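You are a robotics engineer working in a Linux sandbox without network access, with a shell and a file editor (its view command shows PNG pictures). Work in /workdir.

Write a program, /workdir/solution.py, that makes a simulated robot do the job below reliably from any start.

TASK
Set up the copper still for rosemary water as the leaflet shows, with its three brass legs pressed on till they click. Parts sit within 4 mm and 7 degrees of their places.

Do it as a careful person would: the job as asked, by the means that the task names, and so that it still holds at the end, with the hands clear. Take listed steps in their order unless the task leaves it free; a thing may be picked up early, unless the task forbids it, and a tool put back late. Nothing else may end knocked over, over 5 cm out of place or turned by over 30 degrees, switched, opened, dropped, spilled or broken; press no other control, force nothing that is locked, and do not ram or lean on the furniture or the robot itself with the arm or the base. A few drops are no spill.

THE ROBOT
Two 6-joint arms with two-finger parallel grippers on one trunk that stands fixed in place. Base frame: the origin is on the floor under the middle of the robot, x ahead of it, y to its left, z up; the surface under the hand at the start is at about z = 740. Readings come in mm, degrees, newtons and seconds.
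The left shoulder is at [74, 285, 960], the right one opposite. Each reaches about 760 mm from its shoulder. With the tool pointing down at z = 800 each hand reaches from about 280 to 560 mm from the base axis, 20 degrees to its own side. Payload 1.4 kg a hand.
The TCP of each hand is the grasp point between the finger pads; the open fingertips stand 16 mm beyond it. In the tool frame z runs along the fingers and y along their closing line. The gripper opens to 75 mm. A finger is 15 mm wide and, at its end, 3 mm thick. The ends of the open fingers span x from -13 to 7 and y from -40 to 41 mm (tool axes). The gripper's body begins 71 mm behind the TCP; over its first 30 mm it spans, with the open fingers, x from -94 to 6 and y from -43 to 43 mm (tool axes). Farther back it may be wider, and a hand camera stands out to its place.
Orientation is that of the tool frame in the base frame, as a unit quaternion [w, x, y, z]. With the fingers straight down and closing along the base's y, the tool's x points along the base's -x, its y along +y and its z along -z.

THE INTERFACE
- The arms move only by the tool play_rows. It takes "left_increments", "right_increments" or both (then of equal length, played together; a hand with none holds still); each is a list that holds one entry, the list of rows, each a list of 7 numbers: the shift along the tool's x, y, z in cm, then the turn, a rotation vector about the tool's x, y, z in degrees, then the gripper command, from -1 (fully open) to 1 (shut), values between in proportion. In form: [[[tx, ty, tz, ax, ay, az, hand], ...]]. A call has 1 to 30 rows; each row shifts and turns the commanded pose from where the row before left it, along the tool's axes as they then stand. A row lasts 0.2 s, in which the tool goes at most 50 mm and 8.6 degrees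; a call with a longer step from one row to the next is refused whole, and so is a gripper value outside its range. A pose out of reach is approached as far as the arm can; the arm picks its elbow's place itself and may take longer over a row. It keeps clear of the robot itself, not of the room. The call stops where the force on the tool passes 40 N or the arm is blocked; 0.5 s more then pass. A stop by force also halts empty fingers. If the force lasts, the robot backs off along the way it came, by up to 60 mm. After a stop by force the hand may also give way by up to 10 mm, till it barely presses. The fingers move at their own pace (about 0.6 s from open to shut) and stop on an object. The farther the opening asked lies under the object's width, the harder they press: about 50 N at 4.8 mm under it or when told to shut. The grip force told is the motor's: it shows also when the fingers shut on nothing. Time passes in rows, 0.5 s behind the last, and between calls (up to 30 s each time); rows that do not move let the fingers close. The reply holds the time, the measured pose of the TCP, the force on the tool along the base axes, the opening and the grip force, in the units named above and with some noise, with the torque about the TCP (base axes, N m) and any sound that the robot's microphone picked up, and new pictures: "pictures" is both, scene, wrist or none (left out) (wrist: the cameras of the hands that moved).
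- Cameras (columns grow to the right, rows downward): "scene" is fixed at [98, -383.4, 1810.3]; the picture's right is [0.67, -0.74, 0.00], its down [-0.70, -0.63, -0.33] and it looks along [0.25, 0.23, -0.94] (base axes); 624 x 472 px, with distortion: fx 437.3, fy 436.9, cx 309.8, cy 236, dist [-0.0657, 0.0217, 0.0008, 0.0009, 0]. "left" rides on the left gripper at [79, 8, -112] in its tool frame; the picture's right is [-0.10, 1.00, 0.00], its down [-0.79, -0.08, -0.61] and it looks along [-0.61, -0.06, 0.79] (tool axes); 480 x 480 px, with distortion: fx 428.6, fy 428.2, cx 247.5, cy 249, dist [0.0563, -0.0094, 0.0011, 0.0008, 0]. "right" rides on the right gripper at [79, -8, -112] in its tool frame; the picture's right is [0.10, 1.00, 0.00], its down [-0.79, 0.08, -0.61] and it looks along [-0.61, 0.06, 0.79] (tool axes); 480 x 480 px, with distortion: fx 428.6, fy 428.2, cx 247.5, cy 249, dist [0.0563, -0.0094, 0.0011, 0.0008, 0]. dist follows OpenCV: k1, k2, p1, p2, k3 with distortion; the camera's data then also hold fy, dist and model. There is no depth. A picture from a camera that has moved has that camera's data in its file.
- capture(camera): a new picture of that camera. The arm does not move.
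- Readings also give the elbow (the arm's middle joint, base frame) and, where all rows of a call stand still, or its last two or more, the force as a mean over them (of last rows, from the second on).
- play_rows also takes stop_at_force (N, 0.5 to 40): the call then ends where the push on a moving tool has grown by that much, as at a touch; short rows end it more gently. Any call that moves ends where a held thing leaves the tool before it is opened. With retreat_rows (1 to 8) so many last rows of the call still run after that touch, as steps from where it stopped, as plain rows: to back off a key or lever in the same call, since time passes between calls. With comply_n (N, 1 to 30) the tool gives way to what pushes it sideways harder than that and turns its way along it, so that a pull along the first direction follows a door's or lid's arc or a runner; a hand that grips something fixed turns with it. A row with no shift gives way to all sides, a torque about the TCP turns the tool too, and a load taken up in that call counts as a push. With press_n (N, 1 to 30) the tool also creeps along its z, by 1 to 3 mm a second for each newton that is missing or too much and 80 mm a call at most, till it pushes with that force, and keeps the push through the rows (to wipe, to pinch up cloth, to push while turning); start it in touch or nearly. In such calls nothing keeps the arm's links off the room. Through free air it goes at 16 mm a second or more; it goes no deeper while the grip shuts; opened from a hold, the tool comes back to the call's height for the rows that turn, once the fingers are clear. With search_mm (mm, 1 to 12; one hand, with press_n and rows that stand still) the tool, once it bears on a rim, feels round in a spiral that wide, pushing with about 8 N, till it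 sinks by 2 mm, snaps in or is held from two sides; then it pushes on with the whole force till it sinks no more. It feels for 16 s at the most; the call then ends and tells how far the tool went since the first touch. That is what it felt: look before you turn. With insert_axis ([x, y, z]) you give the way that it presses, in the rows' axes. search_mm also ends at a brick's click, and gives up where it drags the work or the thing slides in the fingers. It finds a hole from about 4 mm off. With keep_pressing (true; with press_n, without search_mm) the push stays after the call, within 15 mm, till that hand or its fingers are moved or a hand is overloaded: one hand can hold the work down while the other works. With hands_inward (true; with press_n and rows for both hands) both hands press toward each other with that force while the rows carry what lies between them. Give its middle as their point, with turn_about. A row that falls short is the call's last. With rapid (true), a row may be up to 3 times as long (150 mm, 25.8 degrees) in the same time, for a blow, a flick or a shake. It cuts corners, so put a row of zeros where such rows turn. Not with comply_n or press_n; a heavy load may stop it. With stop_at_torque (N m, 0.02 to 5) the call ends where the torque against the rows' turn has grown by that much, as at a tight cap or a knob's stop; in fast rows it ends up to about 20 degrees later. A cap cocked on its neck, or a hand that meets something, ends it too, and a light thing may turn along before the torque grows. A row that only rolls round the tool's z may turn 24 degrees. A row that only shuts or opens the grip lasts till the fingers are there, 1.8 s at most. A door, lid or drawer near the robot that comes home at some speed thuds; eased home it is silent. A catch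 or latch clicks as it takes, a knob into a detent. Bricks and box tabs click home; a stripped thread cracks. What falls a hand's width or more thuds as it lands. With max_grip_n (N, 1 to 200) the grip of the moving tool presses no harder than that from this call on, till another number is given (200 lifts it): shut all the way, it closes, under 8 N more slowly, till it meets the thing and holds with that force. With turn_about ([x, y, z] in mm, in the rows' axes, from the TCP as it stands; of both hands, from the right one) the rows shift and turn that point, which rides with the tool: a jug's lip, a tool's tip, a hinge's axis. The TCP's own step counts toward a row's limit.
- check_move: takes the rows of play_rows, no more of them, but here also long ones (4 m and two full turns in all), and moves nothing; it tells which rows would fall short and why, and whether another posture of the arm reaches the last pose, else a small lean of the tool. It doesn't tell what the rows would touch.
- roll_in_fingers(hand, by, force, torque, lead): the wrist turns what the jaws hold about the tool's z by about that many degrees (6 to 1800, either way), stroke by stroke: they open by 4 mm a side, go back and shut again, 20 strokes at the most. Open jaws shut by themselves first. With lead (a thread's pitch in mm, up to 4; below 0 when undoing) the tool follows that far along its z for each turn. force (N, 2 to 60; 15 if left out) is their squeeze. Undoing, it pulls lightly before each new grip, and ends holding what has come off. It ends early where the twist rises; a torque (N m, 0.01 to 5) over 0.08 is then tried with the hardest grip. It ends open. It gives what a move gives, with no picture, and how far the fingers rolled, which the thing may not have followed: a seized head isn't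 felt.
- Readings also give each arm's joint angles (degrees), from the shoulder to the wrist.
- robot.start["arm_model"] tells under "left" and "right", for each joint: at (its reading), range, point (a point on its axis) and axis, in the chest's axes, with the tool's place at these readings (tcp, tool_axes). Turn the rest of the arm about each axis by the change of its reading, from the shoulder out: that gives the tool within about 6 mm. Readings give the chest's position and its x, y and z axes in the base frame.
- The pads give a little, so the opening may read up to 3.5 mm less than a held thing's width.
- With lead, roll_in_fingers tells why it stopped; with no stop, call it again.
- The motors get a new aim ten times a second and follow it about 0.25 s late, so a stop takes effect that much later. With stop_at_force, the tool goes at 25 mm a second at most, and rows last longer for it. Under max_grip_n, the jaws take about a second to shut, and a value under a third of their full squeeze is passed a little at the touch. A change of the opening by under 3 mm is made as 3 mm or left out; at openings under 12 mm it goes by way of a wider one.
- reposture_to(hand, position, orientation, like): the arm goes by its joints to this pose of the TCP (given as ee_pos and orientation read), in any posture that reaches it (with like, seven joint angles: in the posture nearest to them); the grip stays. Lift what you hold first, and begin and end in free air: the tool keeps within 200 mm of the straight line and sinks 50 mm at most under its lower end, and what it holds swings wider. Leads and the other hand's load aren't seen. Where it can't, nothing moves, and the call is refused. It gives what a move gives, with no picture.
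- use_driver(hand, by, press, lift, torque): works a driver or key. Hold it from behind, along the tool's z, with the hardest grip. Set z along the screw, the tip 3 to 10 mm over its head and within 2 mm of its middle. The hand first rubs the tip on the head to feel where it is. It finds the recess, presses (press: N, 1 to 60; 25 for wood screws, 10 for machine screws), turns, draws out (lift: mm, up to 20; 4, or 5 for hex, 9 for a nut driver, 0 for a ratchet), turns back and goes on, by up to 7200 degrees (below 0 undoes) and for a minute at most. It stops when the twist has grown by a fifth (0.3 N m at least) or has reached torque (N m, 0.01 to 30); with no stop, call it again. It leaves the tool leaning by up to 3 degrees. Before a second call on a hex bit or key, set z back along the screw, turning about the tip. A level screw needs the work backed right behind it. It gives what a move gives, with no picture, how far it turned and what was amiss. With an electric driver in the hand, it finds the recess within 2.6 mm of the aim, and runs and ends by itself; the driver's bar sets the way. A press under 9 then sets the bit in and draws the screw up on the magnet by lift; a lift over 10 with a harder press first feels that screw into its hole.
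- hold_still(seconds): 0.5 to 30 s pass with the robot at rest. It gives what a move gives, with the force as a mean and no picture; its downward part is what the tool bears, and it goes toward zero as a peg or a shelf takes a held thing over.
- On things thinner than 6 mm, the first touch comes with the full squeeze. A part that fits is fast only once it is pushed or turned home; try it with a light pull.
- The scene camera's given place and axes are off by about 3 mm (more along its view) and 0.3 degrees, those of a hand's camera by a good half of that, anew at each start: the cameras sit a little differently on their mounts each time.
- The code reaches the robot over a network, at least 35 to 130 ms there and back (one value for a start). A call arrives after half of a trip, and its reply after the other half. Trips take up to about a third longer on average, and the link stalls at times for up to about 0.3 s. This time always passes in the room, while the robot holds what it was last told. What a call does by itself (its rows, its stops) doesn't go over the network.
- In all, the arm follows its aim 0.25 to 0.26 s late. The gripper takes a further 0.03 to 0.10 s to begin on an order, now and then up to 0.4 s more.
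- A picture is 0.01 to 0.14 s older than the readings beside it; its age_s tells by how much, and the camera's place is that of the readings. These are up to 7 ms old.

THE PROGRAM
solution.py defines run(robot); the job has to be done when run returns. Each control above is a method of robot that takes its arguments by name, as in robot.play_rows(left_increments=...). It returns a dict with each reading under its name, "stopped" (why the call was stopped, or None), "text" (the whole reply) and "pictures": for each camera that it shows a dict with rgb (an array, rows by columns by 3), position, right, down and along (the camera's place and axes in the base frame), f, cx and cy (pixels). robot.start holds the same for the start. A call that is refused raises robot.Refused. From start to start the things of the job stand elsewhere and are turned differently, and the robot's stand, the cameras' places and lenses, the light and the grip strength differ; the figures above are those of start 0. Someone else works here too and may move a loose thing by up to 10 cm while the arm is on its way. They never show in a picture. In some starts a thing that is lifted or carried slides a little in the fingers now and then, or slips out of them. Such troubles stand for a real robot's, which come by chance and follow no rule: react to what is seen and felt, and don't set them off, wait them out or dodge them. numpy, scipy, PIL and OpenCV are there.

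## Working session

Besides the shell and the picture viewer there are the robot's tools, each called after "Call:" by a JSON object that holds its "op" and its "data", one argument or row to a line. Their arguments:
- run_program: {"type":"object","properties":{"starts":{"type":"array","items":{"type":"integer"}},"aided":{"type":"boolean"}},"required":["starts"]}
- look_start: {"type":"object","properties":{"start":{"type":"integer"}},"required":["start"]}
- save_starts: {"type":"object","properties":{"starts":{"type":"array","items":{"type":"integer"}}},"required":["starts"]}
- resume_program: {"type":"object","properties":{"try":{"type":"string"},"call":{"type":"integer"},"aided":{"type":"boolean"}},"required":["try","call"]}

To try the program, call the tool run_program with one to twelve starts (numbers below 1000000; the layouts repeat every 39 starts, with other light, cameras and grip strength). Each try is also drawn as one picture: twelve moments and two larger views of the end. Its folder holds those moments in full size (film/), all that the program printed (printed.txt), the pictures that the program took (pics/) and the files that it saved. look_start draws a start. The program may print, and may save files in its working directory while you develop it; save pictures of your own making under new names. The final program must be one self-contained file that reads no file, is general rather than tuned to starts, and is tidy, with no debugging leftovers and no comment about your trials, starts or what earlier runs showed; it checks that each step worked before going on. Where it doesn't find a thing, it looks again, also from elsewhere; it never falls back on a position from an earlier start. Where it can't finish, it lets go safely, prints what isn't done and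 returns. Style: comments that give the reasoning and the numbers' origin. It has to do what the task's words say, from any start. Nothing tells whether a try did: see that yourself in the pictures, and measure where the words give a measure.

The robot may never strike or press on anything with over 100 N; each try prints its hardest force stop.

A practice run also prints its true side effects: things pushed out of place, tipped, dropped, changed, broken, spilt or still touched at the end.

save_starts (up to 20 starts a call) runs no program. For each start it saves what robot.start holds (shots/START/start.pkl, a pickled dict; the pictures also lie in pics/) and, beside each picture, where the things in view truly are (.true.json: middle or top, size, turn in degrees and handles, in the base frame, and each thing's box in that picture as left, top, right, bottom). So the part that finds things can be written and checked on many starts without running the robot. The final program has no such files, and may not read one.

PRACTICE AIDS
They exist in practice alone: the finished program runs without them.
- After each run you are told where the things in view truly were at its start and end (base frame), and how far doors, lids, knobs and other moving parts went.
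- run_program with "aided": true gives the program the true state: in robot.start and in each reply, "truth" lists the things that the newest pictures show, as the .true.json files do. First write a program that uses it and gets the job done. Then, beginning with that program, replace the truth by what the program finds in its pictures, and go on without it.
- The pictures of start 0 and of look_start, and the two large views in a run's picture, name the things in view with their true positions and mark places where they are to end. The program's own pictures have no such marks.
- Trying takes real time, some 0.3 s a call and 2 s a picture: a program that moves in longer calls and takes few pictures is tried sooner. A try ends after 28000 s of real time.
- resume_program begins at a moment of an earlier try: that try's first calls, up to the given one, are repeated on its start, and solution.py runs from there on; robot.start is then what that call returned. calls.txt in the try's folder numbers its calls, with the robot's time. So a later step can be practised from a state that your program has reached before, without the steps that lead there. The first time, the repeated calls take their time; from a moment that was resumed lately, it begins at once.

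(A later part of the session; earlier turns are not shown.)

```bash
cd /workdir; cat src/c_parts.py src/d_pic.py
```

```text
# ----------------------------------------------------------------------------------------------
# The kit. Each part's frame has its origin under its middle and z up as it sits in the still.
# Overall sizes are the kit's; the profiles were fitted to close pictures of the parts.
# ----------------------------------------------------------------------------------------------
class Kind:
    """grips: zones for the pads, best first: lowest and highest z, width, distance from the axis.
    folds: in how many turns about z it looks alike (0: round). lies: its axis' tilts when lying."""

    def __init__(self, name, pieces, grips=(), folds=0, lies=(), squeeze=30, stands=True):
        self.name, self.shape, self.grips = name, Shape(*pieces), grips
        self.folds, self.lies, self.squeeze, self.stands = folds, lies, squeeze, stands
        materials = [*self.shape.material, *(hull.material for hull in self.shape.hulls)]
        self.colours = {STEEL if material == MIRROR else material for material in materials} - {OTHER}

    def attitudes(self):
        """The turns in which it may rest, close enough together for its edges to take over."""
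        step = min(20, 1200 / self.shape.radius)
        yaws = [np.arange(0, 360 / self.folds, step) if self.folds else [0]] + [
            np.arange(0, 360, step) if tilt < 180 else [0] for tilt in self.lies]
        return np.concatenate([about(Z, yaw) @ about(X, tilt) for yaw, tilt in zip(yaws, (0, *self.lies))])

    def rest(self, T):
        """Of the tilts at which it may rest, the nearest to that of a pose."""
        return min((0, *self.lies), key=lambda tilt: abs(angle(T[:3, 2], Z) - tilt))

    def lowest(self, R):
        return (self.shape.corners @ R[2]).min()


def on(x, y=0.0, z=0.0):
    return pose(p=(x, y, z))


def gloom(radius, low, high):
    """Fills a deep hollow, where nothing has its own colour or can be made out."""
    return Lathe((0, low, OTHER), (radius, low), (radius, high), (0, high), plain=True, trust=0)


TABLE_TOP, BOARD_TOP = 740, 748
BIG_RING, SMALL_RING = on(-68, 0, 20), on(66, 0, 20)
PINS = [pose(p=46 * direction(a)) for a in (0, 120, 240)]
ARCH = np.array([(-67, 0, 20), (-67, 0, 34), (-65.3, 0, 40.5), (-60.5, 0, 45.3), (-54, 0, 47)])
ARCH = np.r_[ARCH, ARCH[::-1] * [-1, 1, 1]]

PLINTH = Kind("plinth", [
    Box((-135, -64.8, 0), (135, 64.8, 19.8), WOOD, 2.8),
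    Lathe((45.5, 0, WOOD), (45.5, 7, STEEL), (42.4, 7), (41.1, 4, WOOD), (41.1, 0), at=BIG_RING),
    Lathe((21.5, 0, WOOD), (21.5, 7, STEEL), (18.9, 7), (17.9, 4.8, WOOD), (17.9, 0), at=SMALL_RING),
    *[Lathe((3.5, 0, WOOD), (3.5, 10.4, STEEL), (2.9, 12), (0, 12), at=SMALL_RING @ pin) for pin in PINS]], folds=1)
HOLDERS = Shape(*[Lathe((outer, 8, MAT), (outer, top), (inner, top), (inner, 8), at=on(x, y), trust=0.3)
                  for x, y, inner, outer, top in ((-105, 67, 4.5, 8.5, 20), (-105, -67, 4.5, 8.5, 20),
                                                  (-110, -265, 6, 11, 20), (-100, -340, 3.5, 8.5, 21),
                                                  (0, -350, 5, 10, 27))])
BOARD = Kind("board", [Box((-160, -400, 0), (160, 400, 8), MAT, 1.5), *HOLDERS.lathes], folds=1)
BOILER = Kind("boiler", [Lathe(
    (0, 0, COPPER), (39.2, 0), (40.1, 1), (40.1, 7.2), (42, 12), (44.8, 17), (46.4, 22), (46.7, 28), (45.3, 34),
    (42.5, 40), (36.5, 46), (25.1, 54), (25.1, 70), (23, 70), (22.3, 53), (43, 28), (38, 3), (0, 3))],
    [(57, 70, 50, 0)], squeeze=40)
BOTTLE = Kind("bottle", [Lathe(
    (0, 0, BLUE), (15.6, 0), (16.8, 1.2), (16.8, 33.6), (9, 41.2), (9, 54), (6, 54), (6, 42), (0, 42))],
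    [(43.5, 54, 18, 0), (15, 33, 34, 0)], lies=(90,))
SEAL = Kind("seal", [Lathe((25.7, 0, RED), (29, 0), (29, 11), (22, 11), (22, 8), (25.7, 8), (25.7, 0))],
            [(5, 11, 8, 25)], squeeze=15)
CONE = Kind("drip cone", [Lathe(
    (0, 0, WHITE), (4.2, 0), (5.2, 1), (5.2, 11), (7.8, 11), (14.3, 22), (15.9, 27), (15.9, 33), (13.8, 33),
    (11.5, 23), (2.5, 13), (0, 13))], [(23, 33, 32, 0)], lies=(88, 67, 180), squeeze=20, stands=False)
COLUMN = Kind("column", [Lathe(
    (17.4, 0, BRASS), (20, 0), (21.2, 1.2), (21.2, 12, COPPER), (25, 12), (25, 24.2), (25.8, 25.4), (25, 26.6),
    (25, 42.3), (25.8, 43.5), (25, 44.7), (25, 62), (22.9, 62), (22.3, 12, BRASS), (17.4, 12), (17.4, 0)),
    gloom(22, 14, 50)],
    [(42, 62, 50, 0), (24, 44, 50, 0)], lies=(90, 180))
BASKET = Kind("herb basket", [Lathe(
    (0, 0, MIRROR), (19.4, 0), (20.6, 1.2), (20.6, 28.4, STEEL), (18.1, 28.4), (18.1, 22, HERB), (3, 22, OTHER),
    (3, 48.8, BLACK), (6, 48.8), (6, 63), (4.8, 64), (0, 64))], [(52, 64, 12, 0), (8, 28, 41, 0)], lies=(90, 112))
DOME = Kind("dome", [Lathe(
    (0, 44, COPPER), (17.5, 12, BRASS), (17.5, 0), (20, 0), (21.2, 1.2), (21.2, 12, COPPER), (25.2, 12), (27.2, 17),
    (28.8, 23), (28.2, 29), (25.8, 35), (21.3, 40), (11, 45), (8.6, 47.5), (8, 50, BRASS), (8, 62), (6.3, 62),
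    (4.6, 60, COPPER), (4.6, 52), (0, 52))], [(51, 62, 16, 0), (16, 34, 58, 0)], lies=(125, 72))
LEG = Kind("leg", [Lathe(
    (0, 13, BRASS), (4.2, 13), (4.2, 1.5), (5.5, 0), (7, 0), (7, 92), (4, 92), (4, 99), (2.2, 101), (0, 101))],
    [(70, 92, 14, 0), (42, 64, 14, 0), (14, 36, 14, 0)], lies=(90,), squeeze=60)
CRADLE = Kind("cradle", [
    Lathe((8.2, 0, BLACK), (40.4, 0), (40.4, 5), (34.5, 5), (34.5, 17), (31.9, 17), (30.6, 15), (30.6, 5), (8.2, 5),
          (8.2, 0)),
    *[Lathe((4.8, 0, BLACK), (9, 0), (9, 7), (4.8, 7), (4.8, 0), at=pin) for pin in PINS]],
    [(9, 17, 69, 0), (10, 17, 5, 32)], folds=3)
COOLER = Kind("cooler", [Lathe(
    (4.6, 0, COPPER), (28.4, 0), (29.6, 1.2), (29.6, 56), (30.7, 58), (29.7, 60), (26.7, 60), (26.7, 3), (4.6, 3),
    (4.6, 0))], [(40, 60, 60, 0), (22, 42, 60, 0)], lies=(90, 180))
COIL = Kind("coil", [
    Lathe((0, 0, COPPER), (3.1, 0), (4.1, 1), (4.1, 18, BRASS), (14.1, 18), (14.1, 23.2), (0, 23.2)),
    Lathe((14, 25.5, COPPER), (19.8, 25.5), (21.8, 29.5), (21.8, 64), (19.8, 68), (14, 68), (14, 25.5), plain=True, trust=0.15),
    Lathe((4.9, 66, COPPER), (4.9, 79.7, BRASS), (8, 79.7), (8, 93), (6.3, 93), (4.5, 91, COPPER), (4.5, 83), (0, 83))],
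    [(80, 93, 16, 0), (38, 60, 44, 0)], lies=(90,), stands=False)
PIPE = Kind("pipe", [
    *[rod(a, b, 5.3, COPPER) for a, b in zip(ARCH, ARCH[1:])],
    Lathe((7, 49, BRASS), (7, 68), (4.6, 68), (3.2, 66.5, COPPER), (3.2, 57), (0, 57)),
    *[Lathe((0, 0, BRASS), (2.5, 0), (3.8, 1.5), (3.8, 10.8), (7.4, 10.8), (7.4, 19.8), (0, 19.8), at=on(x))
      for x in (-67, 67)]], [(55, 68, 14, 0)], folds=2, lies=(90,), squeeze=40, stands=False)
THERMOMETER = Kind("thermometer", [Lathe(
    (0, 0, MIRROR), (2.3, 0), (2.3, 13.7), (5.9, 13.7), (5.9, 18.3), (15, 18.3), (15, 28.5),
    (13.4, 30, WHITE), (0, 30))],
    [(19.5, 30, 30, 0)], lies=(90, 55, 180), squeeze=20, stands=False)

# What stands round the board, from the middle of its underside: table, wall, shelves, a cloth, and
# the wedge that the leaning leaflet stays within however it is turned.
TABLE_SHAPE = Shape(Box((-215, -665, -30), (640, 550, 0), TABLE), rod((385, -550, 0), (385, -550, 75), 125, OTHER))
AROUND = Shape(Box((-900, -900, 0), (900, -660, 900)), Box((150, 590, 0), (900, 900, 250)),
               Hull([(x, y, z) for x, z in ((182, 0), (335, 270), (600, 0), (600, 270)) for y in (-290, 240)], OTHER))
# The robot's own platform and mast, in the base frame.
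STAND = Shape(Box((-120, -452, 793), (166, 452, 861)), rod((0, 0, 860), (0, 0, 1500), 45, OTHER),
              *[rod((60, y, 860), (60, y, 1000), 58, OTHER) for y in (-300, 300)])
# Until the table has been seen, the hands keep above the tallest part and over the near half.
UNSEEN = Shape(Box((168, -900, 700), (900, 900, 860)))
FAR_HALF = Shape(Box((530, -900, 700), (900, 900, 1020)), Box((0, -900, 700), (900, -600, 1500)))


class Step:
    """A part and its seat. Each mate names what bears it, a point of that, and the part's point
    that comes to lie there. It slides `depth` mm into its fit, and is lowered `drop` mm in all."""

    def __init__(self, name, kind, mates, depth, drop=0, clicks=False):
        self.name, self.kind, self.mates, self.depth, self.clicks = name, kind, mates, depth, clicks
        self.rise = max(depth, drop) + 18


FOOT = (0, 0, 0)
# The leaflet's steps 2 to 13; its first is the plinth, which stands ready.
STEPS = [
    Step("boiler", BOILER, [("plinth", BIG_RING[:3, 3], FOOT)], 7),
    Step("bottle", BOTTLE, [("plinth", SMALL_RING[:3, 3], FOOT)], 7, 12),
    Step("lower seal", SEAL, [("boiler", (0, 0, 62), FOOT)], 8),
    Step("drip cone", CONE, [("bottle", (0, 0, 43), FOOT)], 11),
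    Step("column", COLUMN, [("lower seal", (0, 0, -1), FOOT)], 12),
    Step("herb basket", BASKET, [("column", (0, 0, 15), FOOT)], 47),
    Step("upper seal", SEAL, [("column", (0, 0, 54), FOOT)], 8, 22),
    Step("dome", DOME, [("upper seal", (0, 0, -1), FOOT)], 12, 23),
    *[Step(f"leg {i + 1}", LEG, [("plinth", (SMALL_RING @ pin)[:3, 3], FOOT)], 12, clicks=True)
      for i, pin in enumerate(PINS)],
    Step("cradle", CRADLE, [(f"leg {i + 1}", (0, 0, 92), pin[:3, 3]) for i, pin in enumerate(PINS)], 9),
    Step("cooler", COOLER, [("cradle", (0, 0, 5), FOOT)], 12),
    Step("coil", COIL, [("cooler", (0, 0, 4), (0, 0, 18))], 18, 75),
    Step("pipe", PIPE, [("dome", (0, 0, 62), (-67, 0, 10.8)), ("coil", (0, 0, 93), (67, 0, 10.8))], 11),
    Step("thermometer", THERMOMETER, [("pipe", (0, 0, 68), (0, 0, 13.7))], 14)]


# ----------------------------------------------------------------------------------------------
# Pictures
# ----------------------------------------------------------------------------------------------
# A colour is (light, tint, warmth): log brightness, log red/green less 0.4 of the warmth (the share
# that goes with a lamp's colour), log green/blue; all relative to the grey fingers, which removes
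# exposure and cast. Material, mean and spread, as measured on the kit:
COLOURS = np.array([
    [MAT, 0.98, -0.110, 0.00, 0.25, 0.016, 0.035],
    [TABLE, 1.28, 0.016, 0.12, 0.25, 0.016, 0.04],
    [WOOD, 0.45, 0.172, 0.23, 0.30, 0.030, 0.07],
    [COPPER, 0.55, 0.36, 0.57, 0.40, 0.07, 0.16],
    [COPPER, 1.30, 0.24, 0.28, 0.30, 0.07, 0.12],       # its glare
    [COPPER, -0.10, 1.00, 0.80, 0.40, 0.45, 0.35],      # its hollows
    [BRASS, 0.40, -0.20, 1.15, 0.35, 0.16, 0.33],
    [RED, 0.55, 0.92, 0.11, 0.35, 0.10, 0.08],
    [BLUE, 0.30, -0.05, -0.60, 0.45, 0.15, 0.28],
    [BLUE, 0.65, 0.03, -0.12, 0.30, 0.08, 0.16],        # its sides, which mirror the table
    [STEEL, 1.00, 0.008, 0.01, 0.35, 0.028, 0.07],
    [BLACK, -0.30, 0.005, -0.03, 0.45, 0.04, 0.07],
    [BLACK, -0.25, 0.10, 0.06, 0.30, 0.05, 0.08],       # beside copper
    [WHITE, 1.10, -0.005, -0.055, 0.45, 0.018, 0.045],
    [WHITE, 0.85, 0.010, 0.04, 0.35, 0.020, 0.05],      # its underside, lit by the table
    [WHITE, 0.95, -0.065, -0.01, 0.30, 0.025, 0.05],    # lit by the mat
    [HERB, 0.15, -0.41, 0.30, 0.30, 0.07, 0.08],
    [MIRROR, 0.78, -0.09, 0.01, 0.25, 0.025, 0.04],     # bright steel over the mat
    [MIRROR, 0.80, 0.00, 0.06, 0.30, 0.035, 0.05],      # over the table
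    [MIRROR, 1.00, 0.008, 0.01, 0.35, 0.028, 0.07]])    # where it faces up
SHADE = np.array([-0.9, 0, 0.11])       # in the hand's shadow there is only the room's warmer light


def colour_features(rgb):
    r, g, b = np.moveaxis(np.log(rgb + 4), -1, 0)      # the 4 keeps the grain of dark pixels small
    return np.stack([np.log(rgb.mean(-1) + 4), r - g - 0.4 * (g - b), g - b], -1)


def colour_bin(colour):
    """Index into the table of likenesses; the bins are finest near grey, where materials crowd."""
    light = np.clip(colour[..., 0] * 6 + 12.5, 0, 31).astype(np.int32)
    hue = np.clip(np.arcsinh(colour[..., 1:] * np.float32([14, 10])) * 7 + 28.5, 0, 55).astype(np.int32)
    return (light * 56 + hue[..., 0]) * 56 + hue[..., 1]


@functools.lru_cache(maxsize=None)
def likeness_table():
    """For each material and colour bin how well they fit: 1 for the material that fits best."""
    hues = np.sinh((np.arange(56) - 28) / 7)
    colours = np.stack(grid((np.arange(32) - 12) / 6, hues / 14, hues / 10), -1)
    fits = np.zeros((OTHER, len(colours)))
    for material, *row in COLOURS:
        for shade, share in ((0, 1), (SHADE, 0.3 * (material != BLACK))):
            odds = np.sum(((colours - shade - row[:3]) / row[3:]) ** 2, -1)
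            fits[int(material)] += share * (1 + odds / 5) ** -4 / np.sqrt(np.prod(row[3:]))
    return np.sqrt(np.concatenate([fits / fits.max(0), np.ones_like(fits[:1])])).astype(np.float32)


def sample(image, uv):
    flat = np.ascontiguousarray(uv.reshape(len(uv), -1, 2), np.float32)
    out = cv2.remap(image, flat, None, cv2.INTER_LINEAR, borderMode=cv2.BORDER_REPLICATE)
    return out.reshape(uv.shape[:-1] + image.shape[2:])


class Lens:
    def __init__(self, data):
        self.focal = np.array([data["f"], data.get("fy", data["f"])], float)
        self.middle = np.array([data["cx"], data["cy"]], float) - 0.5
        self.dist = np.array(data.get("dist", np.zeros(5)), float)
        self.size = np.array(np.shape(data["rgb"])[1::-1])

    def project(self, points):
        """Pixels of points in the camera's frame (OpenCV's lens model)."""
        x, y = np.moveaxis(points[..., :2] / np.maximum(points[..., 2:], 1), -1, 0)
        k1, k2, p1, p2, k3 = self.dist
        rr = np.minimum(x * x + y * y, 2)
        gain = 1 + rr * (k1 + rr * (k2 + rr * k3))
        return np.stack([x * gain + 2 * p1 * x * y + p2 * (rr + 2 * x * x),
                         y * gain + 2 * p2 * x * y + p1 * (rr + 2 * y * y)], -1) * self.focal + self.middle

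    def rays(self, uv):
        flat = (uv - self.middle) / self.focal
        points = np.concatenate([flat, np.ones_like(flat[..., :1])], -1)
        for _ in range(2):
            points[..., :2] += (uv - self.project(points)) / self.focal
        return unit(points)


class Picture(Lens):
    def __init__(self, data, mount, opening):
        super().__init__(data)
        hand = np.zeros(self.size[::-1], np.uint8)
        for hull in hand_shape(opening).hulls[:-2]:
            corners = self.project(apply(inv(mount), hull.corners))
            cv2.fillConvexPoly(hand, cv2.convexHull(corners.round().astype(np.int32)), 1)
        outside = cv2.distanceTransform(1 - hand, cv2.DIST_L2, 3)
        self.free = outside > 4 + np.arange(self.size[1])[:, None] ** 2 / 25000     # nearer is less sure
        self.rgb = cv2.GaussianBlur(np.asarray(data["rgb"], np.float32), (0, 0), 0.8)
        grey = np.median(self.rgb[cv2.erode(hand, np.ones((25, 25))) > 0][::7], 0)
        colour = colour_features(cv2.GaussianBlur(self.rgb, (0, 0), 0.6)) - colour_features(grey)
        self.bin = colour_bin(colour - self._lighting(colour))

    def _lighting(self, colour):
        """The light changes over the table, and is not the fingers'. Mat, table and plinth show how."""
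        off = colour[5::10, 5::10, None] - COLOURS[:3, 1:4]
        light, blur = np.zeros(3), functools.partial(cv2.GaussianBlur, ksize=(0, 0), sigmaX=8, borderType=0)
        for spread in ([0.6, 0.035, 0.12], [0.5, 0.025, 0.08], [0.4, 0.02, 0.06]):
            weight = self.free[5::10, 5::10, None] / (1 + np.sum(((off - light[..., None, :]) / spread) ** 2, -1)) ** 2
            light = blur(np.sum(off * weight[..., None], 2)) / (blur(weight.sum(2)) + 0.003)[..., None]
        return cv2.resize(light.astype(np.float32), self.free.shape[::-1])

    def clear(self, uv):
        inside = np.all((uv > 3) & (uv < self.size - 4), -1)
        u, v = np.moveaxis(np.where(inside[..., None], uv + 0.5, 0).astype(int), -1, 0)
        return inside & self.free[v, u]

    def likeness(self, material, uv):
        """The fit of the colour at uv (n, ..., 2) to each row's material (n)."""
        u, v = np.moveaxis(np.clip(uv + 0.5, 0, self.size - 1).astype(int), -1, 0)
        return likeness_table()[material.reshape((-1,) + (1,) * (u.ndim - 1)), self.bin[v, u]]


class Outline:
    """The visible edges of a shape at pose T in the camera, with the materials on both sides."""

    def __init__(self, picture, shape, T, others, most=600):
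        points, tangents, active = shape.edges(-T[:3, 3] @ T[:3, :3])
        source = np.flatnonzero(active & (shape.trust > 0))
        at = apply(T, points[source])
        uv = picture.project(at)
        keep = np.flatnonzero((at[:, 2] > 30) & picture.clear(uv))
        # Samples closer than 3 px along an edge would only repeat each other.
        stride = max(1.0, 3 * norm(apply(T, shape.centre)) / picture.focal[0] / shape.SPACING * (not shape.hulls),
                     len(keep) / most)
        keep = keep[np.arange(0, len(keep) - 0.5, stride).astype(int)]
        source, at, uv = source[keep], at[keep], uv[keep]
        along = picture.project(at + 0.2 * tangents[source] @ T[:3, :3].T) - uv
        normal = unit(along)[:, ::-1] * [1, -1]
        rays = picture.rays(np.concatenate([uv - 1.5 * normal, uv + 1.5 * normal]))
        distance, material, index = (a.reshape(2, -1) for a in trace([(shape, T)] + others, rays))
        pixel = norm(at) / picture.focal[0]
        # An edge shows if the shape is there on one side, and the sight gets that far on one side.
        seen = np.any(index == 0, 0) & (distance.max(0) > norm(at) - 0.7 - 3 * pixel)
        seen &= ~np.any((index != 0) & (distance < norm(at) - 4), 0) & (norm(along) > 0.05 / pixel)
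        seen &= shape.hit(-T[:3, 3] @ T[:3, :3], unit(at) @ T[:3, :3])[0] > norm(at) - 4
        # A faint edge (one material) right beside a plain one (two materials) would snap to that.
        strong = (material[0] != material[1]) & ~((material.max(0) == MIRROR) & (material.min(0) <= TABLE))
        if np.any(seen & strong):
            seen &= strong | (cKDTree(uv[seen & strong]).query(uv)[0] > 3.5)
        self.source, self.uv, self.normal = source[seen], uv[seen], normal[seen]
        self.local, self.material, self.own = points[self.source], material[:, seen], index[:, seen] == 0
        self.weight = np.where(strong[seen], 1, 0.35) * shape.trust[self.source]

    def __len__(self):
        return len(self.uv)

    def response(self, picture, uv, rows=slice(None)):
        """Contrast across the edges if they lay at uv (n, ..., 2), and a merit from 0 to 1.

        The merit grows with the contrast (half at a twentieth of the brightness) and with the fit
        of the colours on both sides; what lies behind the shape is less certain and counts less."""
        shape = (-1,) + (1,) * (uv.ndim - 2)
        normal = self.normal[rows].reshape(shape + (2,))
        before, after = sample(picture.rgb, uv - 0.8 * normal), sample(picture.rgb, uv + 0.8 * normal)
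        contrast = norm(after - before)
        merit = picture.clear(uv) / (1 + ((0.0144 * (before + after).sum(-1) + 2.5) / (contrast + 1e-3)) ** 2)
        for k, sign in enumerate((-1, 1)):
            floor = np.where(self.own[k, rows], 0.12, 0.35).reshape(shape)
            merit = merit * (floor + (1 - floor) * picture.likeness(self.material[k, rows], uv + sign * 2 * normal))
        return contrast, merit

    def candidates(self, picture, reach):
        """Along each normal, the offsets (px) of the peaks of contrast and their merits."""
        s = np.arange(-reach, reach + 0.1, 0.7)
        contrast, merit = self.response(picture, self.uv[:, None] + s[:, None] * self.normal[:, None])
        a, b, c = contrast[:, :-2], contrast[:, 1:-1], contrast[:, 2:]
        offset = s[1:-1] + 0.7 * np.clip(0.5 * (c - a) / np.maximum(2 * b - a - c, 1e-6), -0.5, 0.5)
        merit = ((b > a) & (b >= c)) * merit[:, 1:-1]
        order = np.argsort(-merit, 1)[:, :5]
        return np.take_along_axis(offset, order, 1), np.take_along_axis(merit, order, 1)

    def jacobian(self, picture, T):
        """Pixels along each normal for a step of the pose."""
        at = apply(T, self.local)
        flat = self.normal * picture.focal / at[:, 2:]
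        shift = np.c_[flat, -np.sum(flat * at[:, :2], 1) / at[:, 2]] @ T[:3, :3]
        return np.c_[shift, np.cross(self.local, shift) * RAD]


class Sighting:
    """The pose of a shape whose edges fit a picture best, given a guess and its covariance.

    others, as (shape, pose), may hide it, and so may riders, whose poses count from its own.
    quality is the share of the edges that were found (0 to 1), information tells how sharply they
    fix the pose, and step leads from the guess to it."""
    FEWEST = 14

    def __init__(self, picture, shape, guess, cov, others, riders=(), start=np.zeros(6)):
        def around():
            return others + [(rider, self.pose @ T) for rider, T in riders]

        self.guess, self.pose, self.step, self.quality = guess, stepped(guess, start), start, 0.0
        self.outline = Outline(picture, shape, self.pose, around())
        if not self.visible:
            return
        J, rest = self.outline.jacobian(picture, self.pose), cov
        if np.percentile(np.sum(J @ cov * J, 1), 90) > 2.5 ** 2:
            rest = self._slide(picture, cov)
        self.doubt = np.sqrt(np.percentile(np.sum(J @ rest * J, 1), 90))
        # From wide to narrow, each edge is drawn to the peaks near it in proportion to their merits.
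        rounds = ((31.5, (16, 12, 9)), (18.9, (9, 7, 5)), (10.5, (5, 3.5, 2.5)), (6.3, (2.5, 1.8, 1.2)),
                  (3.5, (1.1, 0.8, 0.7)))
        prior = np.linalg.inv(cov)
        for reach, widths in rounds[np.sum(self.doubt < np.array([8, 4.5, 2])):]:
            if self.step is not start:
                self.outline = Outline(picture, shape, self.pose, around())
            if not self.visible:
                return
            offset, merit = self.outline.candidates(picture, reach)
            # The 7th unknown: blur and glare make a silhouette look up to half a pixel fat or thin.
            J = np.c_[self.outline.jacobian(picture, self.pose), -np.diff(1.0 * self.outline.own, axis=0).T]
            x, before, P = np.zeros(7), np.r_[self.step, 0], block_diag(prior, 0.3 ** -2)
            for width in np.repeat(widths, 3):
                share = merit * np.exp(-0.5 * ((offset - (J @ x)[:, None]) / width) ** 2)
                share /= share.sum(1, keepdims=True) + 0.1
                weight = self.outline.weight / width ** 2 / 2
                H = J.T @ ((weight * share.sum(1))[:, None] * J)
                x = np.linalg.solve(H + P, J.T @ (weight * np.sum(share * offset, 1)) - P @ before)
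            self.step = self.step + x[:6]
            self.pose = stepped(guess, self.step)
        self.found = share.sum(1)
        self.sharpness = np.sum(share * merit, 1).mean()
        self.edge = np.average(self.found, weights=self.outline.weight)
        self.fill = self._fill(picture, shape, around())
        self.quality = self.edge * self.fill
        # Hundreds of edges would claim hundredths of a mm; the models and the light allow only this.
        H = H[:6, :6] - np.outer(H[6, :6], H[6, :6]) / (H[6, 6] + P[6, 6])
        sight, A = -self.pose[:3, 3] @ self.pose[:3, :3] - shape.centre, adjoint(pose(p=shape.centre))
        floor = block_diag(0.1 ** 2 * np.eye(3) + 0.002 ** 2 * np.outer(sight, sight),
                           (8 / shape.radius) ** 2 * np.eye(3))
        damping = np.linalg.inv(np.eye(6) + H @ A @ floor @ A.T)
        self.information = damping @ H
        self.step = np.linalg.solve(self.information + prior, damping @ (H + prior) @ self.step)
        self.pose, self.surprise = stepped(guess, self.step), self.step @ prior @ self.step

    @property
    def visible(self):
        return len(self.outline) >= self.FEWEST

    def _fill(self, picture, shape, others):
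        """How well the colours within the outline fit."""
        uv = self.outline.uv
        uv = np.stack(grid(*np.linspace(uv.min(0), uv.max(0), 18).T), 1)
        _, material, index = trace([(shape, self.pose)] + others, picture.rays(uv))
        inside = (index == 0) & picture.clear(uv)
        return (picture.likeness(material[inside], uv[inside]).sum() + 1) / (inside.sum() + 1.5)

    def _slide(self, picture, cov):
        """Shift the whole outline over the part of the picture where it may be. Gives the doubt that is left."""
        middle = self.outline.local.mean(0)
        nudged = apply(stepped(self.pose, np.eye(6) * 0.01), middle[None])[:, 0]
        G = (picture.project(nudged) - picture.project(apply(self.pose, middle))).T / 0.01
        C = G @ cov @ G.T + np.eye(2)
        spread = np.sqrt(np.diag(C))
        shifts = np.stack(grid(*[np.arange(-3.5 * s, 3.5 * s, max(1.2, np.sqrt(spread.prod()) / 9)) for s in spread]), 1)
        odds = np.sum(shifts @ np.linalg.inv(C) * shifts, 1)
        shifts, odds = shifts[odds < 12], odds[odds < 12]
        rows = slice(None, None, 1 + len(self.outline) // 100)
        merit = self.outline.response(picture, self.outline.uv[rows, None] + shifts, rows)[1]
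        best = np.argmax(self.outline.weight[rows] @ merit * (1 - 0.01 * odds))
        self.step = self.step + cov @ G.T @ np.linalg.solve(C, shifts[best])
        self.pose = stepped(self.guess, self.step)
        return cov - cov @ G.T @ np.linalg.solve(C, G @ cov)
```

```bash
cd /workdir; cat src/d_search.py src/e_belief.py src/f_arm.py
```

```text
# ----------------------------------------------------------------------------------------------
# Searching: colour tells where a thing may be and how it may lie, then its edges decide.
# ----------------------------------------------------------------------------------------------
class View:
    """A picture with its camera's pose, and what every third pixel should show."""
    UV = np.stack(grid(np.arange(1.0, 480, 3), np.arange(1.0, 480, 3))[::-1], 1)
    SIDE = 160

    def __init__(self, picture, camera, scene):
        self.picture, self.camera, self.others = picture, camera, []
        self.rays, self.open = picture.rays(self.UV).astype(np.float32), picture.clear(self.UV)
        self.distance, self.material = np.full(len(self.UV), np.inf), np.full(len(self.UV), OTHER)
        self.include(scene)

    def include(self, scene):
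        scene = [(shape, inv(self.camera) @ T) for shape, T in scene]
        distance, material, _ = trace(scene, self.rays)
        self.material = np.where(distance < self.distance, material, self.material)
        self.distance, self.others = np.minimum(distance, self.distance), self.others + scene

    def evidence(self):
        """For each material and pixel, by how much it fits better than what should be there."""
        likeness = likeness_table()[:, self.picture.bin[1::3, 1::3].ravel()]
        floor = np.where(self.material <= TABLE, likeness[:WOOD].max(0), likeness[self.material, np.arange(len(self.UV))])
        weight = self.open * np.where(self.material <= WOOD, 1, 0.6 * (self.material < OTHER))     # parts are less plain
        return ((likeness - floor) * weight).reshape(-1, self.SIDE, self.SIDE)

    def shows(self, points):
        """Whether a small thing at each point would be in plain view."""
        at = apply(inv(self.camera), points)
        uv = self.picture.project(at)
        u, v = np.clip(uv // 3, 0, self.SIDE - 1).astype(int).T
        free = self.picture.clear(uv[:, None] + 20 * direction(np.arange(0, 360, 60))[:, :2]).all(1)
        return free & (at[:, 2] > 50) & (norm(at) < np.minimum(self.distance[v * self.SIDE + u] + 20, 540))

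    def resting(self, kind, R, uv, floor_at):
        """The pose in which a thing, turned by R, rests with its middle at a pixel."""
        eye, ray = self.camera[:3, 3], self.camera[:3, :3] @ self.picture.rays(np.asarray(uv, float))
        middle, height = eye + ray * (BOARD_TOP - eye[2]) / ray[2], R[2] @ kind.shape.centre - kind.lowest(R)
        for _ in range(2):
            middle = eye + ray * (floor_at(middle) + height - eye[2]) / ray[2]
        return pose(R, middle - R @ kind.shape.centre)

    def guesses(self, kind, floor_at):
        """(overlap, pose) for the likeliest attitudes at each patch of the kind's colours."""
        evidence, shape, attitudes = self.evidence(), kind.shape, kind.attitudes()
        patches = np.maximum(evidence[list(kind.colours)].max(0), 0)
        if np.sum(patches > 0.5) < 12:
            return
        scale = self.picture.focal[0] / 3 * shape.radius        # coarse pixels, times the distance
        smooth = cv2.GaussianBlur(patches ** 2, (0, 0), 0.4 * scale / np.median(self.distance[patches.ravel() > 0.5]))
        peaks = np.flatnonzero((smooth == cv2.dilate(smooth, np.ones((9, 9)))) & (smooth > 0.05))
        for peak in peaks[np.argsort(-smooth.ravel()[peaks])[:5]]:
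            if (self.camera[2, :3] @ self.rays[peak]) > -0.25:
                continue
            found = []
            for R in attitudes:
                T = inv(self.camera) @ self.resting(kind, R, self.UV[peak], floor_at)
                radius = scale / apply(T, shape.centre)[2]
                around = np.stack(grid(*[np.unique(np.linspace(-1.2, 1.2, 25) * radius // 1)] * 2), 1)
                shifts = np.stack(grid(*[np.unique(np.linspace(-0.6, 0.6, 13) * radius // 1)] * 2), 1)
                around = around[norm(around) < 1.2 * radius]
                distance, material, _ = trace([(shape, T)], self.picture.rays(self.UV[peak] + 3 * around))
                inside = distance < np.inf
                u, v = np.clip(self.UV[peak] // 3 + around[:, None] + shifts, 0, self.SIDE - 1).astype(int).T
                gain = evidence[material[inside], v[:, inside], u[:, inside]].sum(1)
                gain = (gain - 0.6 * patches[v[:, ~inside], u[:, ~inside]].sum(1)) / max(inside.sum(), 1)
                found.append((gain.max(), R, self.UV[peak] + 3 * shifts[gain.argmax()]))
            for gain, R, uv in best_of_each(found, lambda find: kind.rest(find[1]), 3):
                if gain > 0.08:
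                    yield gain, self.resting(kind, R, uv, floor_at)


def best_of_each(items, group, count):
    """Of items that begin with their score, the best few of each group, the best first."""
    chosen = []
    for item in sorted(items, key=lambda item: -item[0]):
        if sum(group(other) == group(item) for other in chosen) < count:
            chosen.append(item)
    return chosen


def rest_covariance(kind, T):
    """Of a pose that rests on the floor, or with one side on the board's edge (by up to 17 degrees)."""
    reach = 0.1 * kind.shape.radius
    A = adjoint(pose(T[:3, :3].T, kind.shape.centre)) * [reach, reach, 2.5, 7, 7, 7]
    return A @ A.T


# Quality, the share of its edges that show, tells best what a thing is. Evidence counts the sharp
# ones among them, and tells best how it lies: a wrong attitude can fit well, but only a part of it.
Find = collections.namedtuple("Find", "quality evidence kind pose")


def agree(views, kind, T, others=(), cov=None):
    """Fit a pose to all views that show it."""
    A = adjoint(pose(p=kind.shape.centre)) * [1.5, 1.5, 1.5, 0.3, 0.3, 0.3]        # each camera's own error
    noise, cov = A @ A.T, rest_covariance(kind, T) if cov is None else cov
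    qualities, weights, evidence = [0], [12], 0
    for view in views:
        middle = apply(inv(view.camera) @ T, kind.shape.centre)
        if middle[2] + kind.shape.radius < 100 or norm(middle[:2]) > 0.8 * middle[2] + kind.shape.radius:
            continue
        seen = Sighting(view.picture, kind.shape, inv(view.camera) @ T, cov + noise,
                        view.others + [(shape, inv(view.camera) @ U) for shape, U in others])
        if seen.visible:
            # Where colours tell nothing, grain passes for half of the edges, but for faint ones.
            qualities.append(seen.quality * np.interp(seen.sharpness, (0.12, 0.3), (0.65, 1)))
            weights.append(len(seen.outline))
            evidence += len(seen.outline) * (seen.sharpness - 0.15)
        if seen.quality > 0.3:
            T = stepped(T, cov @ np.linalg.solve(cov + noise, seen.step))
            H = np.linalg.solve(np.eye(6) + seen.information @ noise, seen.information)
            cov = np.linalg.inv(np.linalg.inv(cov) + H)
    return Find(np.average(qualities, weights=weights), evidence, kind, T)


def overlapping(a, b):
    """Whether two finds or things would be the same object; one of other colours may lie in or on it."""
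    apart = apply(a.pose, a.kind.shape.centre) - apply(b.pose, b.kind.shape.centre)
    return bool(a.kind.colours & b.kind.colours) and norm(apart[:2]) < 0.6 * (a.kind.shape.high[1] + b.kind.shape.high[1]) + 4


def alike(a, b):
    """Whether two finds or things of one kind lie the same way."""
    return norm((a.pose - b.pose)[:3] @ [0, 0, a.kind.shape.centre[2], 1]) < 10 and angle(a.pose[:3, 2], b.pose[:3, 2]) < 25


def rivals(find, finds):
    """Those of the finds that have the same thing lie otherwise."""
    return [other for other in finds if other.kind is find.kind and overlapping(find, other) and not alike(find, other)]


# ----------------------------------------------------------------------------------------------
# What is known: one Kalman filter over the errors of both arms, their cameras and all things.
# The readings are off by degrees, but by a few fixed causes, which sightings of the plinth reveal.
# ----------------------------------------------------------------------------------------------
class Belief:
    def __init__(self):
        self.cov, self.members = np.zeros((0, 0)), []

    def add(self, member, spread):
        self.members.append(member)
        self.cov = block_diag(self.cov, np.diag(np.square(spread)))
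        return np.arange(len(self.cov) - len(spread), len(self.cov))

    def relation(self, seen, viewer, offset=np.eye(4)):
        """The matrix from all errors to the step of `seen` against `viewer`, and its covariance."""
        G = adjoint(inv(seen.pose @ offset)) @ (seen.jacobian() - viewer.jacobian())
        return G, G @ self.cov @ G.T + 1e-6 * np.eye(6)

    def learn(self, seen, viewer, found, information):
        """Take in that `seen` is now thought to be at `found` in the viewer's frame."""
        G, S = self.relation(seen, viewer)
        PG = self.cov @ G.T
        for _ in range(3):      # repeated, since a first correction of degrees is not quite linear
            errors = PG @ np.linalg.solve(S, gap(inv(viewer.pose) @ seen.pose, found))
            for member in self.members:
                member.absorb(errors[member.slots])
        self.cov -= PG @ np.linalg.solve(np.eye(6) + information @ S, information) @ PG.T
        self.cov = (self.cov + self.cov.T) / 2


class Frame:
    """An uncertain pose that rides on a parent frame, or stands in the room (parent None)."""

    def __init__(self, belief, parent, local, spread):
        self.belief, self.parent, self.local = belief, parent, local
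        self.slots = belief.add(self, spread)

    @property
    def pose(self):
        return self.local if self.parent is None else self.parent.pose @ self.local

    def jacobian(self):
        """The step of the room's frame that moves this one as each error does."""
        J = np.zeros((6, len(self.belief.cov))) if self.parent is None else self.parent.jacobian()
        J[:, self.slots] += adjoint(self.pose)
        return J

    def absorb(self, step):
        self.local = stepped(self.local, step)

    def doubt(self, spread, at=np.eye(4)):
        """It may have moved by about this step, counted in the frame `at` that rides on it."""
        A = adjoint(at) * spread
        self.belief.cov[np.ix_(self.slots, self.slots)] += A @ A.T

    def reset(self, parent, local, spread, at=np.eye(4)):
        self.parent, self.local = parent, local
        self.belief.cov[self.slots], self.belief.cov[:, self.slots] = 0, 0
        self.doubt(spread, at)

    def expect(self, T, spread):
        """Take in that it must lie within about this step of T."""
        information = np.diag(np.square(spread, dtype=float) ** -1)
        prior = np.linalg.inv(self.belief.relation(self, self.parent)[1])
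        step = np.linalg.solve(information + prior, information @ gap(self.pose, T))
        self.belief.learn(self, self.parent, stepped(self.local, step), information)

    def attach(self, parent):
        """From now on ride on `parent`, staying where it is."""
        F = np.eye(len(self.belief.cov))
        F[self.slots] = self.belief.relation(self, parent)[0]
        self.belief.cov = F @ self.belief.cov @ F.T
        self.parent, self.local = parent, inv(parent.pose) @ self.pose


# ----------------------------------------------------------------------------------------------
# One arm: where it truly is, and how to get it somewhere in spite of its soft, sticky joints.
# ----------------------------------------------------------------------------------------------
UPRIGHT = [1, 2, 3]     # the joints that move in the arm's upright plane
LINKS = [Shape(rod(-r * Z, (length + r) * Z, r, OTHER)) for length, r in ((264, 48), (252, 50), (74, 42), (58, 38))]


class Trouble(Exception):
    """Something did not go as planned. Before the next try, `doubtful` things are looked at again
    and `mistaken` ones are searched for anew."""

    def __init__(self, text, doubtful=(), mistaken=()):
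        super().__init__(text)
        self.doubtful, self.mistaken = list(doubtful), list(mistaken)


class Arm(Frame):
    """The frame is the tool's true pose. "Joints" are true angles, "motors" are as they are read."""
    # A joint's true angle is its reading plus five terms; their usual sizes and spreads:
    ERRORS = np.array([[0, 0, 0, 0, 0, 0],                      # a fixed offset
                       [0, 0.05, 0.1, 0.4, 0.7, 0.5],           # sag for each N m of weight
                       [0.17, 0.03, 0, 0.02, 0.06, 0.04],       # play, trailing the last motion
                       [0, 0, 0, 0, 0, 0],                      # play, leaning with the weight
                       [0, 0, 0, 0, 0, 0]])                     # the rest, which drifts as it moves
    SPREADS = np.array([[0.6, 1, 1, 3, 2, 2.5], [0.001, 0.06, 0.1, 0.4, 0.6, 0.6], [0.07, 0.04, 0.04, 0.05, 0.07, 0.07],
                        [0.001, 0.001, 0.001, 0.1, 0.1, 0.1], [0.05, 0.04, 0.04, 0.08, 0.08, 0.08]])
    DRAG = np.array([0.25, 0.8, 0.6, 0.55, 0.55, 0.45])         # degrees that a sliding joint trails its aim
    # How much the middle and the width of each dead band change from one posture to another.
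    LAG_DRIFT = np.array([[0.03, 0.15, 0.15, 0.15, 0.07, 0.04], [0.03, 0.08, 0.08, 0.06, 0.04, 0.03]]).T
    SPRINGS = np.array([80, 80, 80, 10, 10, 10])                # N m a radian by which a joint is off its aim
    OPEN, EMPTY = 75, 2.5       # mm between the pads; the thinnest thing that is held measures 5

    def __init__(self, robot, belief, side):
        self.robot, self.side, self.opening = robot, side, self.OPEN
        self.held, self.grasp, self.clicks, self.failures = None, None, 0, 0
        super().__init__(belief, Frame(belief, None, SHOULDER[side], [4, 4, 4, 0.4, 1.2, 0.1]), None,
                         self.SPREADS.ravel())
        # The hand is off by degrees and yet only by millimetres: with each degree at joint 4 the
        # whole arm lies 4.7 mm farther ahead.
        tie = np.eye(len(belief.cov))
        tie[self.parent.slots[0], self.slots[3]] = 4.7
        belief.cov = tie @ belief.cov @ tie.T
        self.errors, self.play, self.motors = self.ERRORS.copy(), np.zeros(6), None
        self.lag, self.lag_cov = np.c_[np.zeros(6), self.DRAG], np.tile(np.diag([0.2, 0.2]) ** 2, (6, 1, 1))
        self.read(robot.start)
        data = robot.start["pictures"].get(side) or robot.capture(camera=side)["pictures"][side]
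        axes = Rotation.from_matrix(np.array([data["right"], data["down"], data["along"]]).T).as_matrix()
        mount = inv(SHOULDER[side] @ forward(self.motors)[0]) @ pose(axes, data["position"])
        self.camera, self.lens = Frame(belief, self, mount, [1.5, 1.5, 1.5, 0.2, 0.2, 0.2]), Lens(data)
        self.restate(self.motors)

    def terms(self, q, play):
        torque, ones = gravity_torques(q), np.ones_like(q)
        return np.stack([ones, torque, -play * ones, np.tanh(torque / 0.05), ones], -2)

    def absorb(self, step):
        self.errors += step.reshape(5, 6)
        self.joints = self.motors + np.sum(self.now * self.errors, 0)
        self.local = forward(self.joints)[0]

    def jacobian(self):
        J = self.parent.jacobian()
        J[:, self.slots] += np.tile(adjoint(self.parent.pose) @ twists(self.joints), 5) * self.now.ravel()
        return J

    def read(self, reply):
        """Joint angles and tool pose are both rounded; together they give the motors more finely."""
        self.reply, get = reply, lambda name: np.array(reply[f"{self.side}_{name}"], float)
        q = np.delete(get("joint angles"), 2)
        q = q * [-1, 1, 1, 1, -1, -1] + [0, 0, 0, 0, 180, 0] if self.side == "left" else q
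        T = inv(SHOULDER[self.side]) @ pose(Rotation.from_quat(np.roll(get("orientation"), -1)).as_matrix(),
                                            get("ee_pos"))
        J = adjoint(inv(T)) @ twists(q)
        q = q + np.linalg.solve(J.T @ J + 2 * np.eye(6), J.T @ gap(forward(q)[0], T))
        moved = q - (q if self.motors is None else self.motors)
        self.motors, self.width, self.force = q, float(get("gripper_width")), get("force")
        self.clicks += any(sound in str(reply.get("heard")) for sound in ("snap", "click"))
        self.play = np.clip(self.play + moved / np.maximum(self.errors[2], 0.05), -1, 1)
        self.now = self.terms(q, self.play)
        kept, drift = np.exp(-norm(moved) / 25), self.slots[24:]
        self.belief.cov[drift] *= kept
        self.belief.cov[:, drift] *= kept
        self.belief.cov[drift, drift] += (1 - kept ** 2) * self.SPREADS[4] ** 2
        self.absorb(np.r_[np.zeros(24), (kept - 1) * self.errors[4]])

    def solve(self, T):
        return inverse(inv(self.parent.pose) @ T)

    def tool_at(self, q):
        return self.parent.pose @ forward(q)[0]

    def slack(self, q):
        """Degrees left to the nearest joint's end."""
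        q = q - (self.joints - self.motors)
        return np.nan_to_num(np.minimum(q - LOW, HIGH - q).min(-1), nan=-99)

    def restate(self, motors):
        """Tell the robot its aim outright. Rows are only steps from the aim, which is unknown at first
        and after a stop, and creeps away from the sum of the rows over long moves."""
        self.aim = forward(motors)[0]
        T = SHOULDER[self.side] @ self.aim
        with contextlib.suppress(self.robot.Refused):
            self.read(self.robot.reposture_to(
                hand=self.side, position=T[:3, 3].tolist(), like=list(self.reply[f"{self.side}_joint angles"]),
                orientation=np.roll(Rotation.from_matrix(T[:3, :3]).as_quat(), 1).tolist()))

    def send(self, aims, **options):
        """Play a row for each aim of the motors (more, where a step would be too long)."""
        steps = []
        for T in forward(np.clip(aims, LOW + 0.3, HIGH - 0.3))[0]:
            whole = gap(self.aim, T)
            parts = int(max(norm(whole[:3]) / 48, norm(whole[3:]) / 8.3)) + 1
            between = stepped(self.aim, whole * np.linspace(0, 1, parts + 1)[:, None])
            steps.extend(gap(between[:-1], between[1:]))
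            self.aim = T
        rows = np.c_[np.array(steps) * [0.1, 0.1, 0.1, 1, 1, 1], np.full(len(steps), 1 - 2 * self.opening / self.OPEN)]
        for first in range(0, len(rows), 30):
            try:
                self.read(self.robot.play_rows(**{f"{self.side}_increments": [rows[first:first + 30].tolist()]}, **options))
                why = self.reply["stopped"] or "out of reach" in self.reply["text"] and "out of reach"
            except self.robot.Refused as refusal:
                why = repr(refusal)
            if why:
                self.restate(self.motors)
                raise Trouble(f"the {self.side} arm stopped: {why}")

    def follow(self, path, free=True, **options):
        """Lead the joints along a path, a row for each entry.

        Each aim lies ahead of its joint by the lag that friction needs; a joint that is to stay gets
        an aim in the middle of its dead band. Moves through free air teach the lag."""
        steps = np.diff(path, axis=0, prepend=self.joints[None])
        moving, start = abs(steps).sum(0) > 0.06, self.motors
        sense = np.sign(steps + 1e-3 * steps.sum(0)) * moving
        aims = path - np.sum(self.terms(path, sense) * self.errors, -2)
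        aims = np.where(moving, aims, start) + self.lag[:, 0] + sense * self.lag[:, 1]
        self.send(aims, **options)
        # A joint that slid, whether meant to or not, is now at that side of its dead band; but after
        # a brisk last step it may have overshot.
        moved = self.motors - start
        sense = np.where(moving, sense[-1], np.sign(moved))
        h, slid = np.c_[np.ones(6), sense], (sense * moved > np.where(moving, 0.25, 0.12)) & free
        self.lag_cov += self.LAG_DRIFT[:, None] ** 2 * np.eye(2) * min(1, 0.05 + norm(moved) / 30)
        k = (self.lag_cov @ h[..., None])[..., 0]
        gain = k / (np.sum(k * h, 1) + 0.15 ** 2 + (0.25 * steps[-1]) ** 2)[:, None] * slid[:, None]
        self.lag += gain * np.clip(aims[-1] - self.motors - np.sum(h * self.lag, 1), -0.7, 0.7)[:, None]
        self.lag[:, 1] = np.clip(self.lag[:, 1], 0.5 * self.DRAG, 2 * self.DRAG)
        self.lag_cov -= gain[:, :, None] * k[:, None, :]

    def swing_to(self, q, speed):
        """Straight in joint space at up to `speed` mm a row, easing in and out."""
        T = forward(np.linspace(self.joints, q, 9))[0]
        steps = norm(gap(T[:-1], T[1:]).reshape(8, 2, 3)).max(0) * 8
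        rows = max(1.5 * steps[0] / speed, steps[1] / 5, min(abs(q - self.joints).max() / 2, 24))
        t = np.linspace(0, 1, 5 + int(rows))[1:, None]
        self.follow(self.joints + (q - self.joints) * (0.1 * t + 0.9 * t * t * (3 - 2 * t)))

    def line(self, T, speed):
        whole = gap(self.pose, T)
        shares = np.linspace(0, 1, 3 + int(max(norm(whole[:3]) / speed, norm(whole[3:]) / 4)))[1:, None]
        path = self.solve(stepped(self.pose, whole * shares))
        if self.slack(path).min() < 0:
            raise Trouble(f"the {self.side} arm does not reach")
        return path

    def glide(self, T, speed=6, free=True):
        """Take the tool straight to T."""
        self.follow(self.line(T, speed), free)

    # ---- setting a held part down to half a millimetre ----
    # Straight down, only joints 2 to 4 turn. The others are set beforehand and then stay stuck.
    def fit(self, q, T, free):
        """Joints that bring the held part to T by turning only the `free` ones, and by how much they miss."""
        kind, q = self.held.kind, q.copy()
        # A degree of tilt harms a fit like 0.4 mm; a turn counts by how far it shifts pins and holes.
        weights = np.array([1, 1, 1, 0.4, 0.4, 0.8 * RAD * kind.shape.radius * (kind.folds > 1)])
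        for _ in range(3):
            now = self.tool_at(q) @ self.held.local
            J = (adjoint(inv(now) @ self.parent.pose) @ twists(q))[:, free] * weights[:, None]
            miss = gap(now, T) * weights
            change = np.linalg.solve(J.T @ J + 0.005 * np.eye(len(free)), J.T @ miss)
            q[free] += change
        return q, norm(miss - J @ change)

    def plumb(self, T, free, speed=3, learn=True):
        whole = T[:3, 3] - self.held.pose[:3, 3]
        path = [self.joints]
        for share in np.linspace(1, 0, 3 + int(norm(whole) / speed))[1:]:
            path.append(self.fit(path[-1], shifted(T, -share * whole[2] * Z - share ** 3 * whole * [1, 1, 0]), free)[0])
        self.follow(np.array(path[1:]), learn)

    def trim(self, T):
        """Set joints 1, 5 and 6 for bringing the part to T.

        A joint breaks loose with a jerk, so it cannot make a small step: it takes a run-up instead.
        Where it stops is partly chance, so as few joints as will do are turned, until it is right."""
        scatter = {0: 0.5, 4: 0.35, 5: 0.1}        # mm at the part
        sets = [list(some) for count in (1, 2, 3) for some in itertools.combinations(scatter, count)]
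        lead = np.zeros(6)
        for attempt in range(7):
            if self.fit(self.joints, T, UPRIGHT)[1] < 0.4 + 0.05 * attempt:
                return
            fits = [self.fit(self.joints, T, some + UPRIGHT) for some in sets]
            costs = [norm([miss, *(scatter[j] for j in some)]) + 0.04 * norm(q - self.joints)
                     for some, (q, miss) in zip(sets, fits)]
            some, q = sets[np.argmin(costs)], fits[np.argmin(costs)][0]
            goal, run_up = self.joints.copy(), np.zeros(6)
            goal[some], run_up[some] = q[some] + lead[some], np.array([0.9, 0, 0, 0, 1.5, 2.5])[some]
            if np.any((goal - self.joints)[some] < run_up[some]):
                self.follow(np.linspace(self.joints, goal - run_up, 4)[1:])
            start = np.where(run_up > 0, np.minimum(self.joints, goal - 0.3), self.joints)
            self.follow(np.linspace(start, np.where(run_up > 0, goal, start), 5)[1:])
            lead[some] += 0.6 * (q - self.joints)[some]

    def push(self, force):
        """Press with the held part and let up again, in one call: an arm that ends a call this far
        from its aim is taken for blocked. Each joint's aim leads by as much as its spring needs for
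        its share of the force, so that the push is straight; a lower aim for the tool would push askew."""
        lever = adjoint(pose(p=-self.held.pose[:3, 3]) @ self.parent.pose) @ twists(self.joints)
        shares = np.r_[np.linspace(0.15, 1, 9), np.linspace(1, 0, 5)]
        torques = shares[:, None] * (force @ lever[:3]) / RAD / 1000
        self.send(self.motors + torques / self.SPRINGS / RAD + self.lag[:, 0] + np.tanh(torques / 0.1) * self.lag[:, 1])

    def load(self, thing, grasp=None):
        """A new weight in the hand shifts the lags, which have to be learnt again."""
        self.held, self.grasp, self.clicks, self.failures = thing, grasp, 0, 0
        self.lag_cov[UPRIGHT] += np.diag([0.4, 0.1]) ** 2

    def check_hold(self):
        """The part is still there, but may have slid a little."""
        if self.width < self.EMPTY:
            raise Trouble(f"the {self.held.kind.name} slipped out")
        self.held.doubt([0.5, 0.5, 0.8, 1, 1, 0.3 * self.held.kind.folds], pose(p=self.grasp.middle * Z))

    def stay(self, rows, **options):
        self.send(inverse(self.aim)[None].repeat(rows, 0), **options)

    def grip(self, opening, force=200):
        """A stop halts the fingers, so they are told again; the width that is read shows how it went."""
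        self.opening = opening
        for _ in range(2):
            with contextlib.suppress(Trouble):
                return self.stay(2, max_grip_n=force)

    def picture(self):
        """A row that stands still lets the arm settle, and gives the readings with the picture."""
        self.stay(1, pictures="wrist")
        return Picture(self.reply["pictures"][self.side], self.camera.local, round(self.width))

    def body(self, q=None):
        """The arm as (shape, pose) pairs, for the other one to keep clear of and not to look through."""
        tool, points, axes = forward(self.joints if q is None else q)
        ways = [*np.diff(points[1:5], axis=0), -axes[4]]
        return [(hand_shape(round(self.width)), self.parent.pose @ tool)] + [
            (link, self.parent.pose @ pose(swing(Z, way), point)) for link, way, point in zip(LINKS, ways, points[1:])]
```

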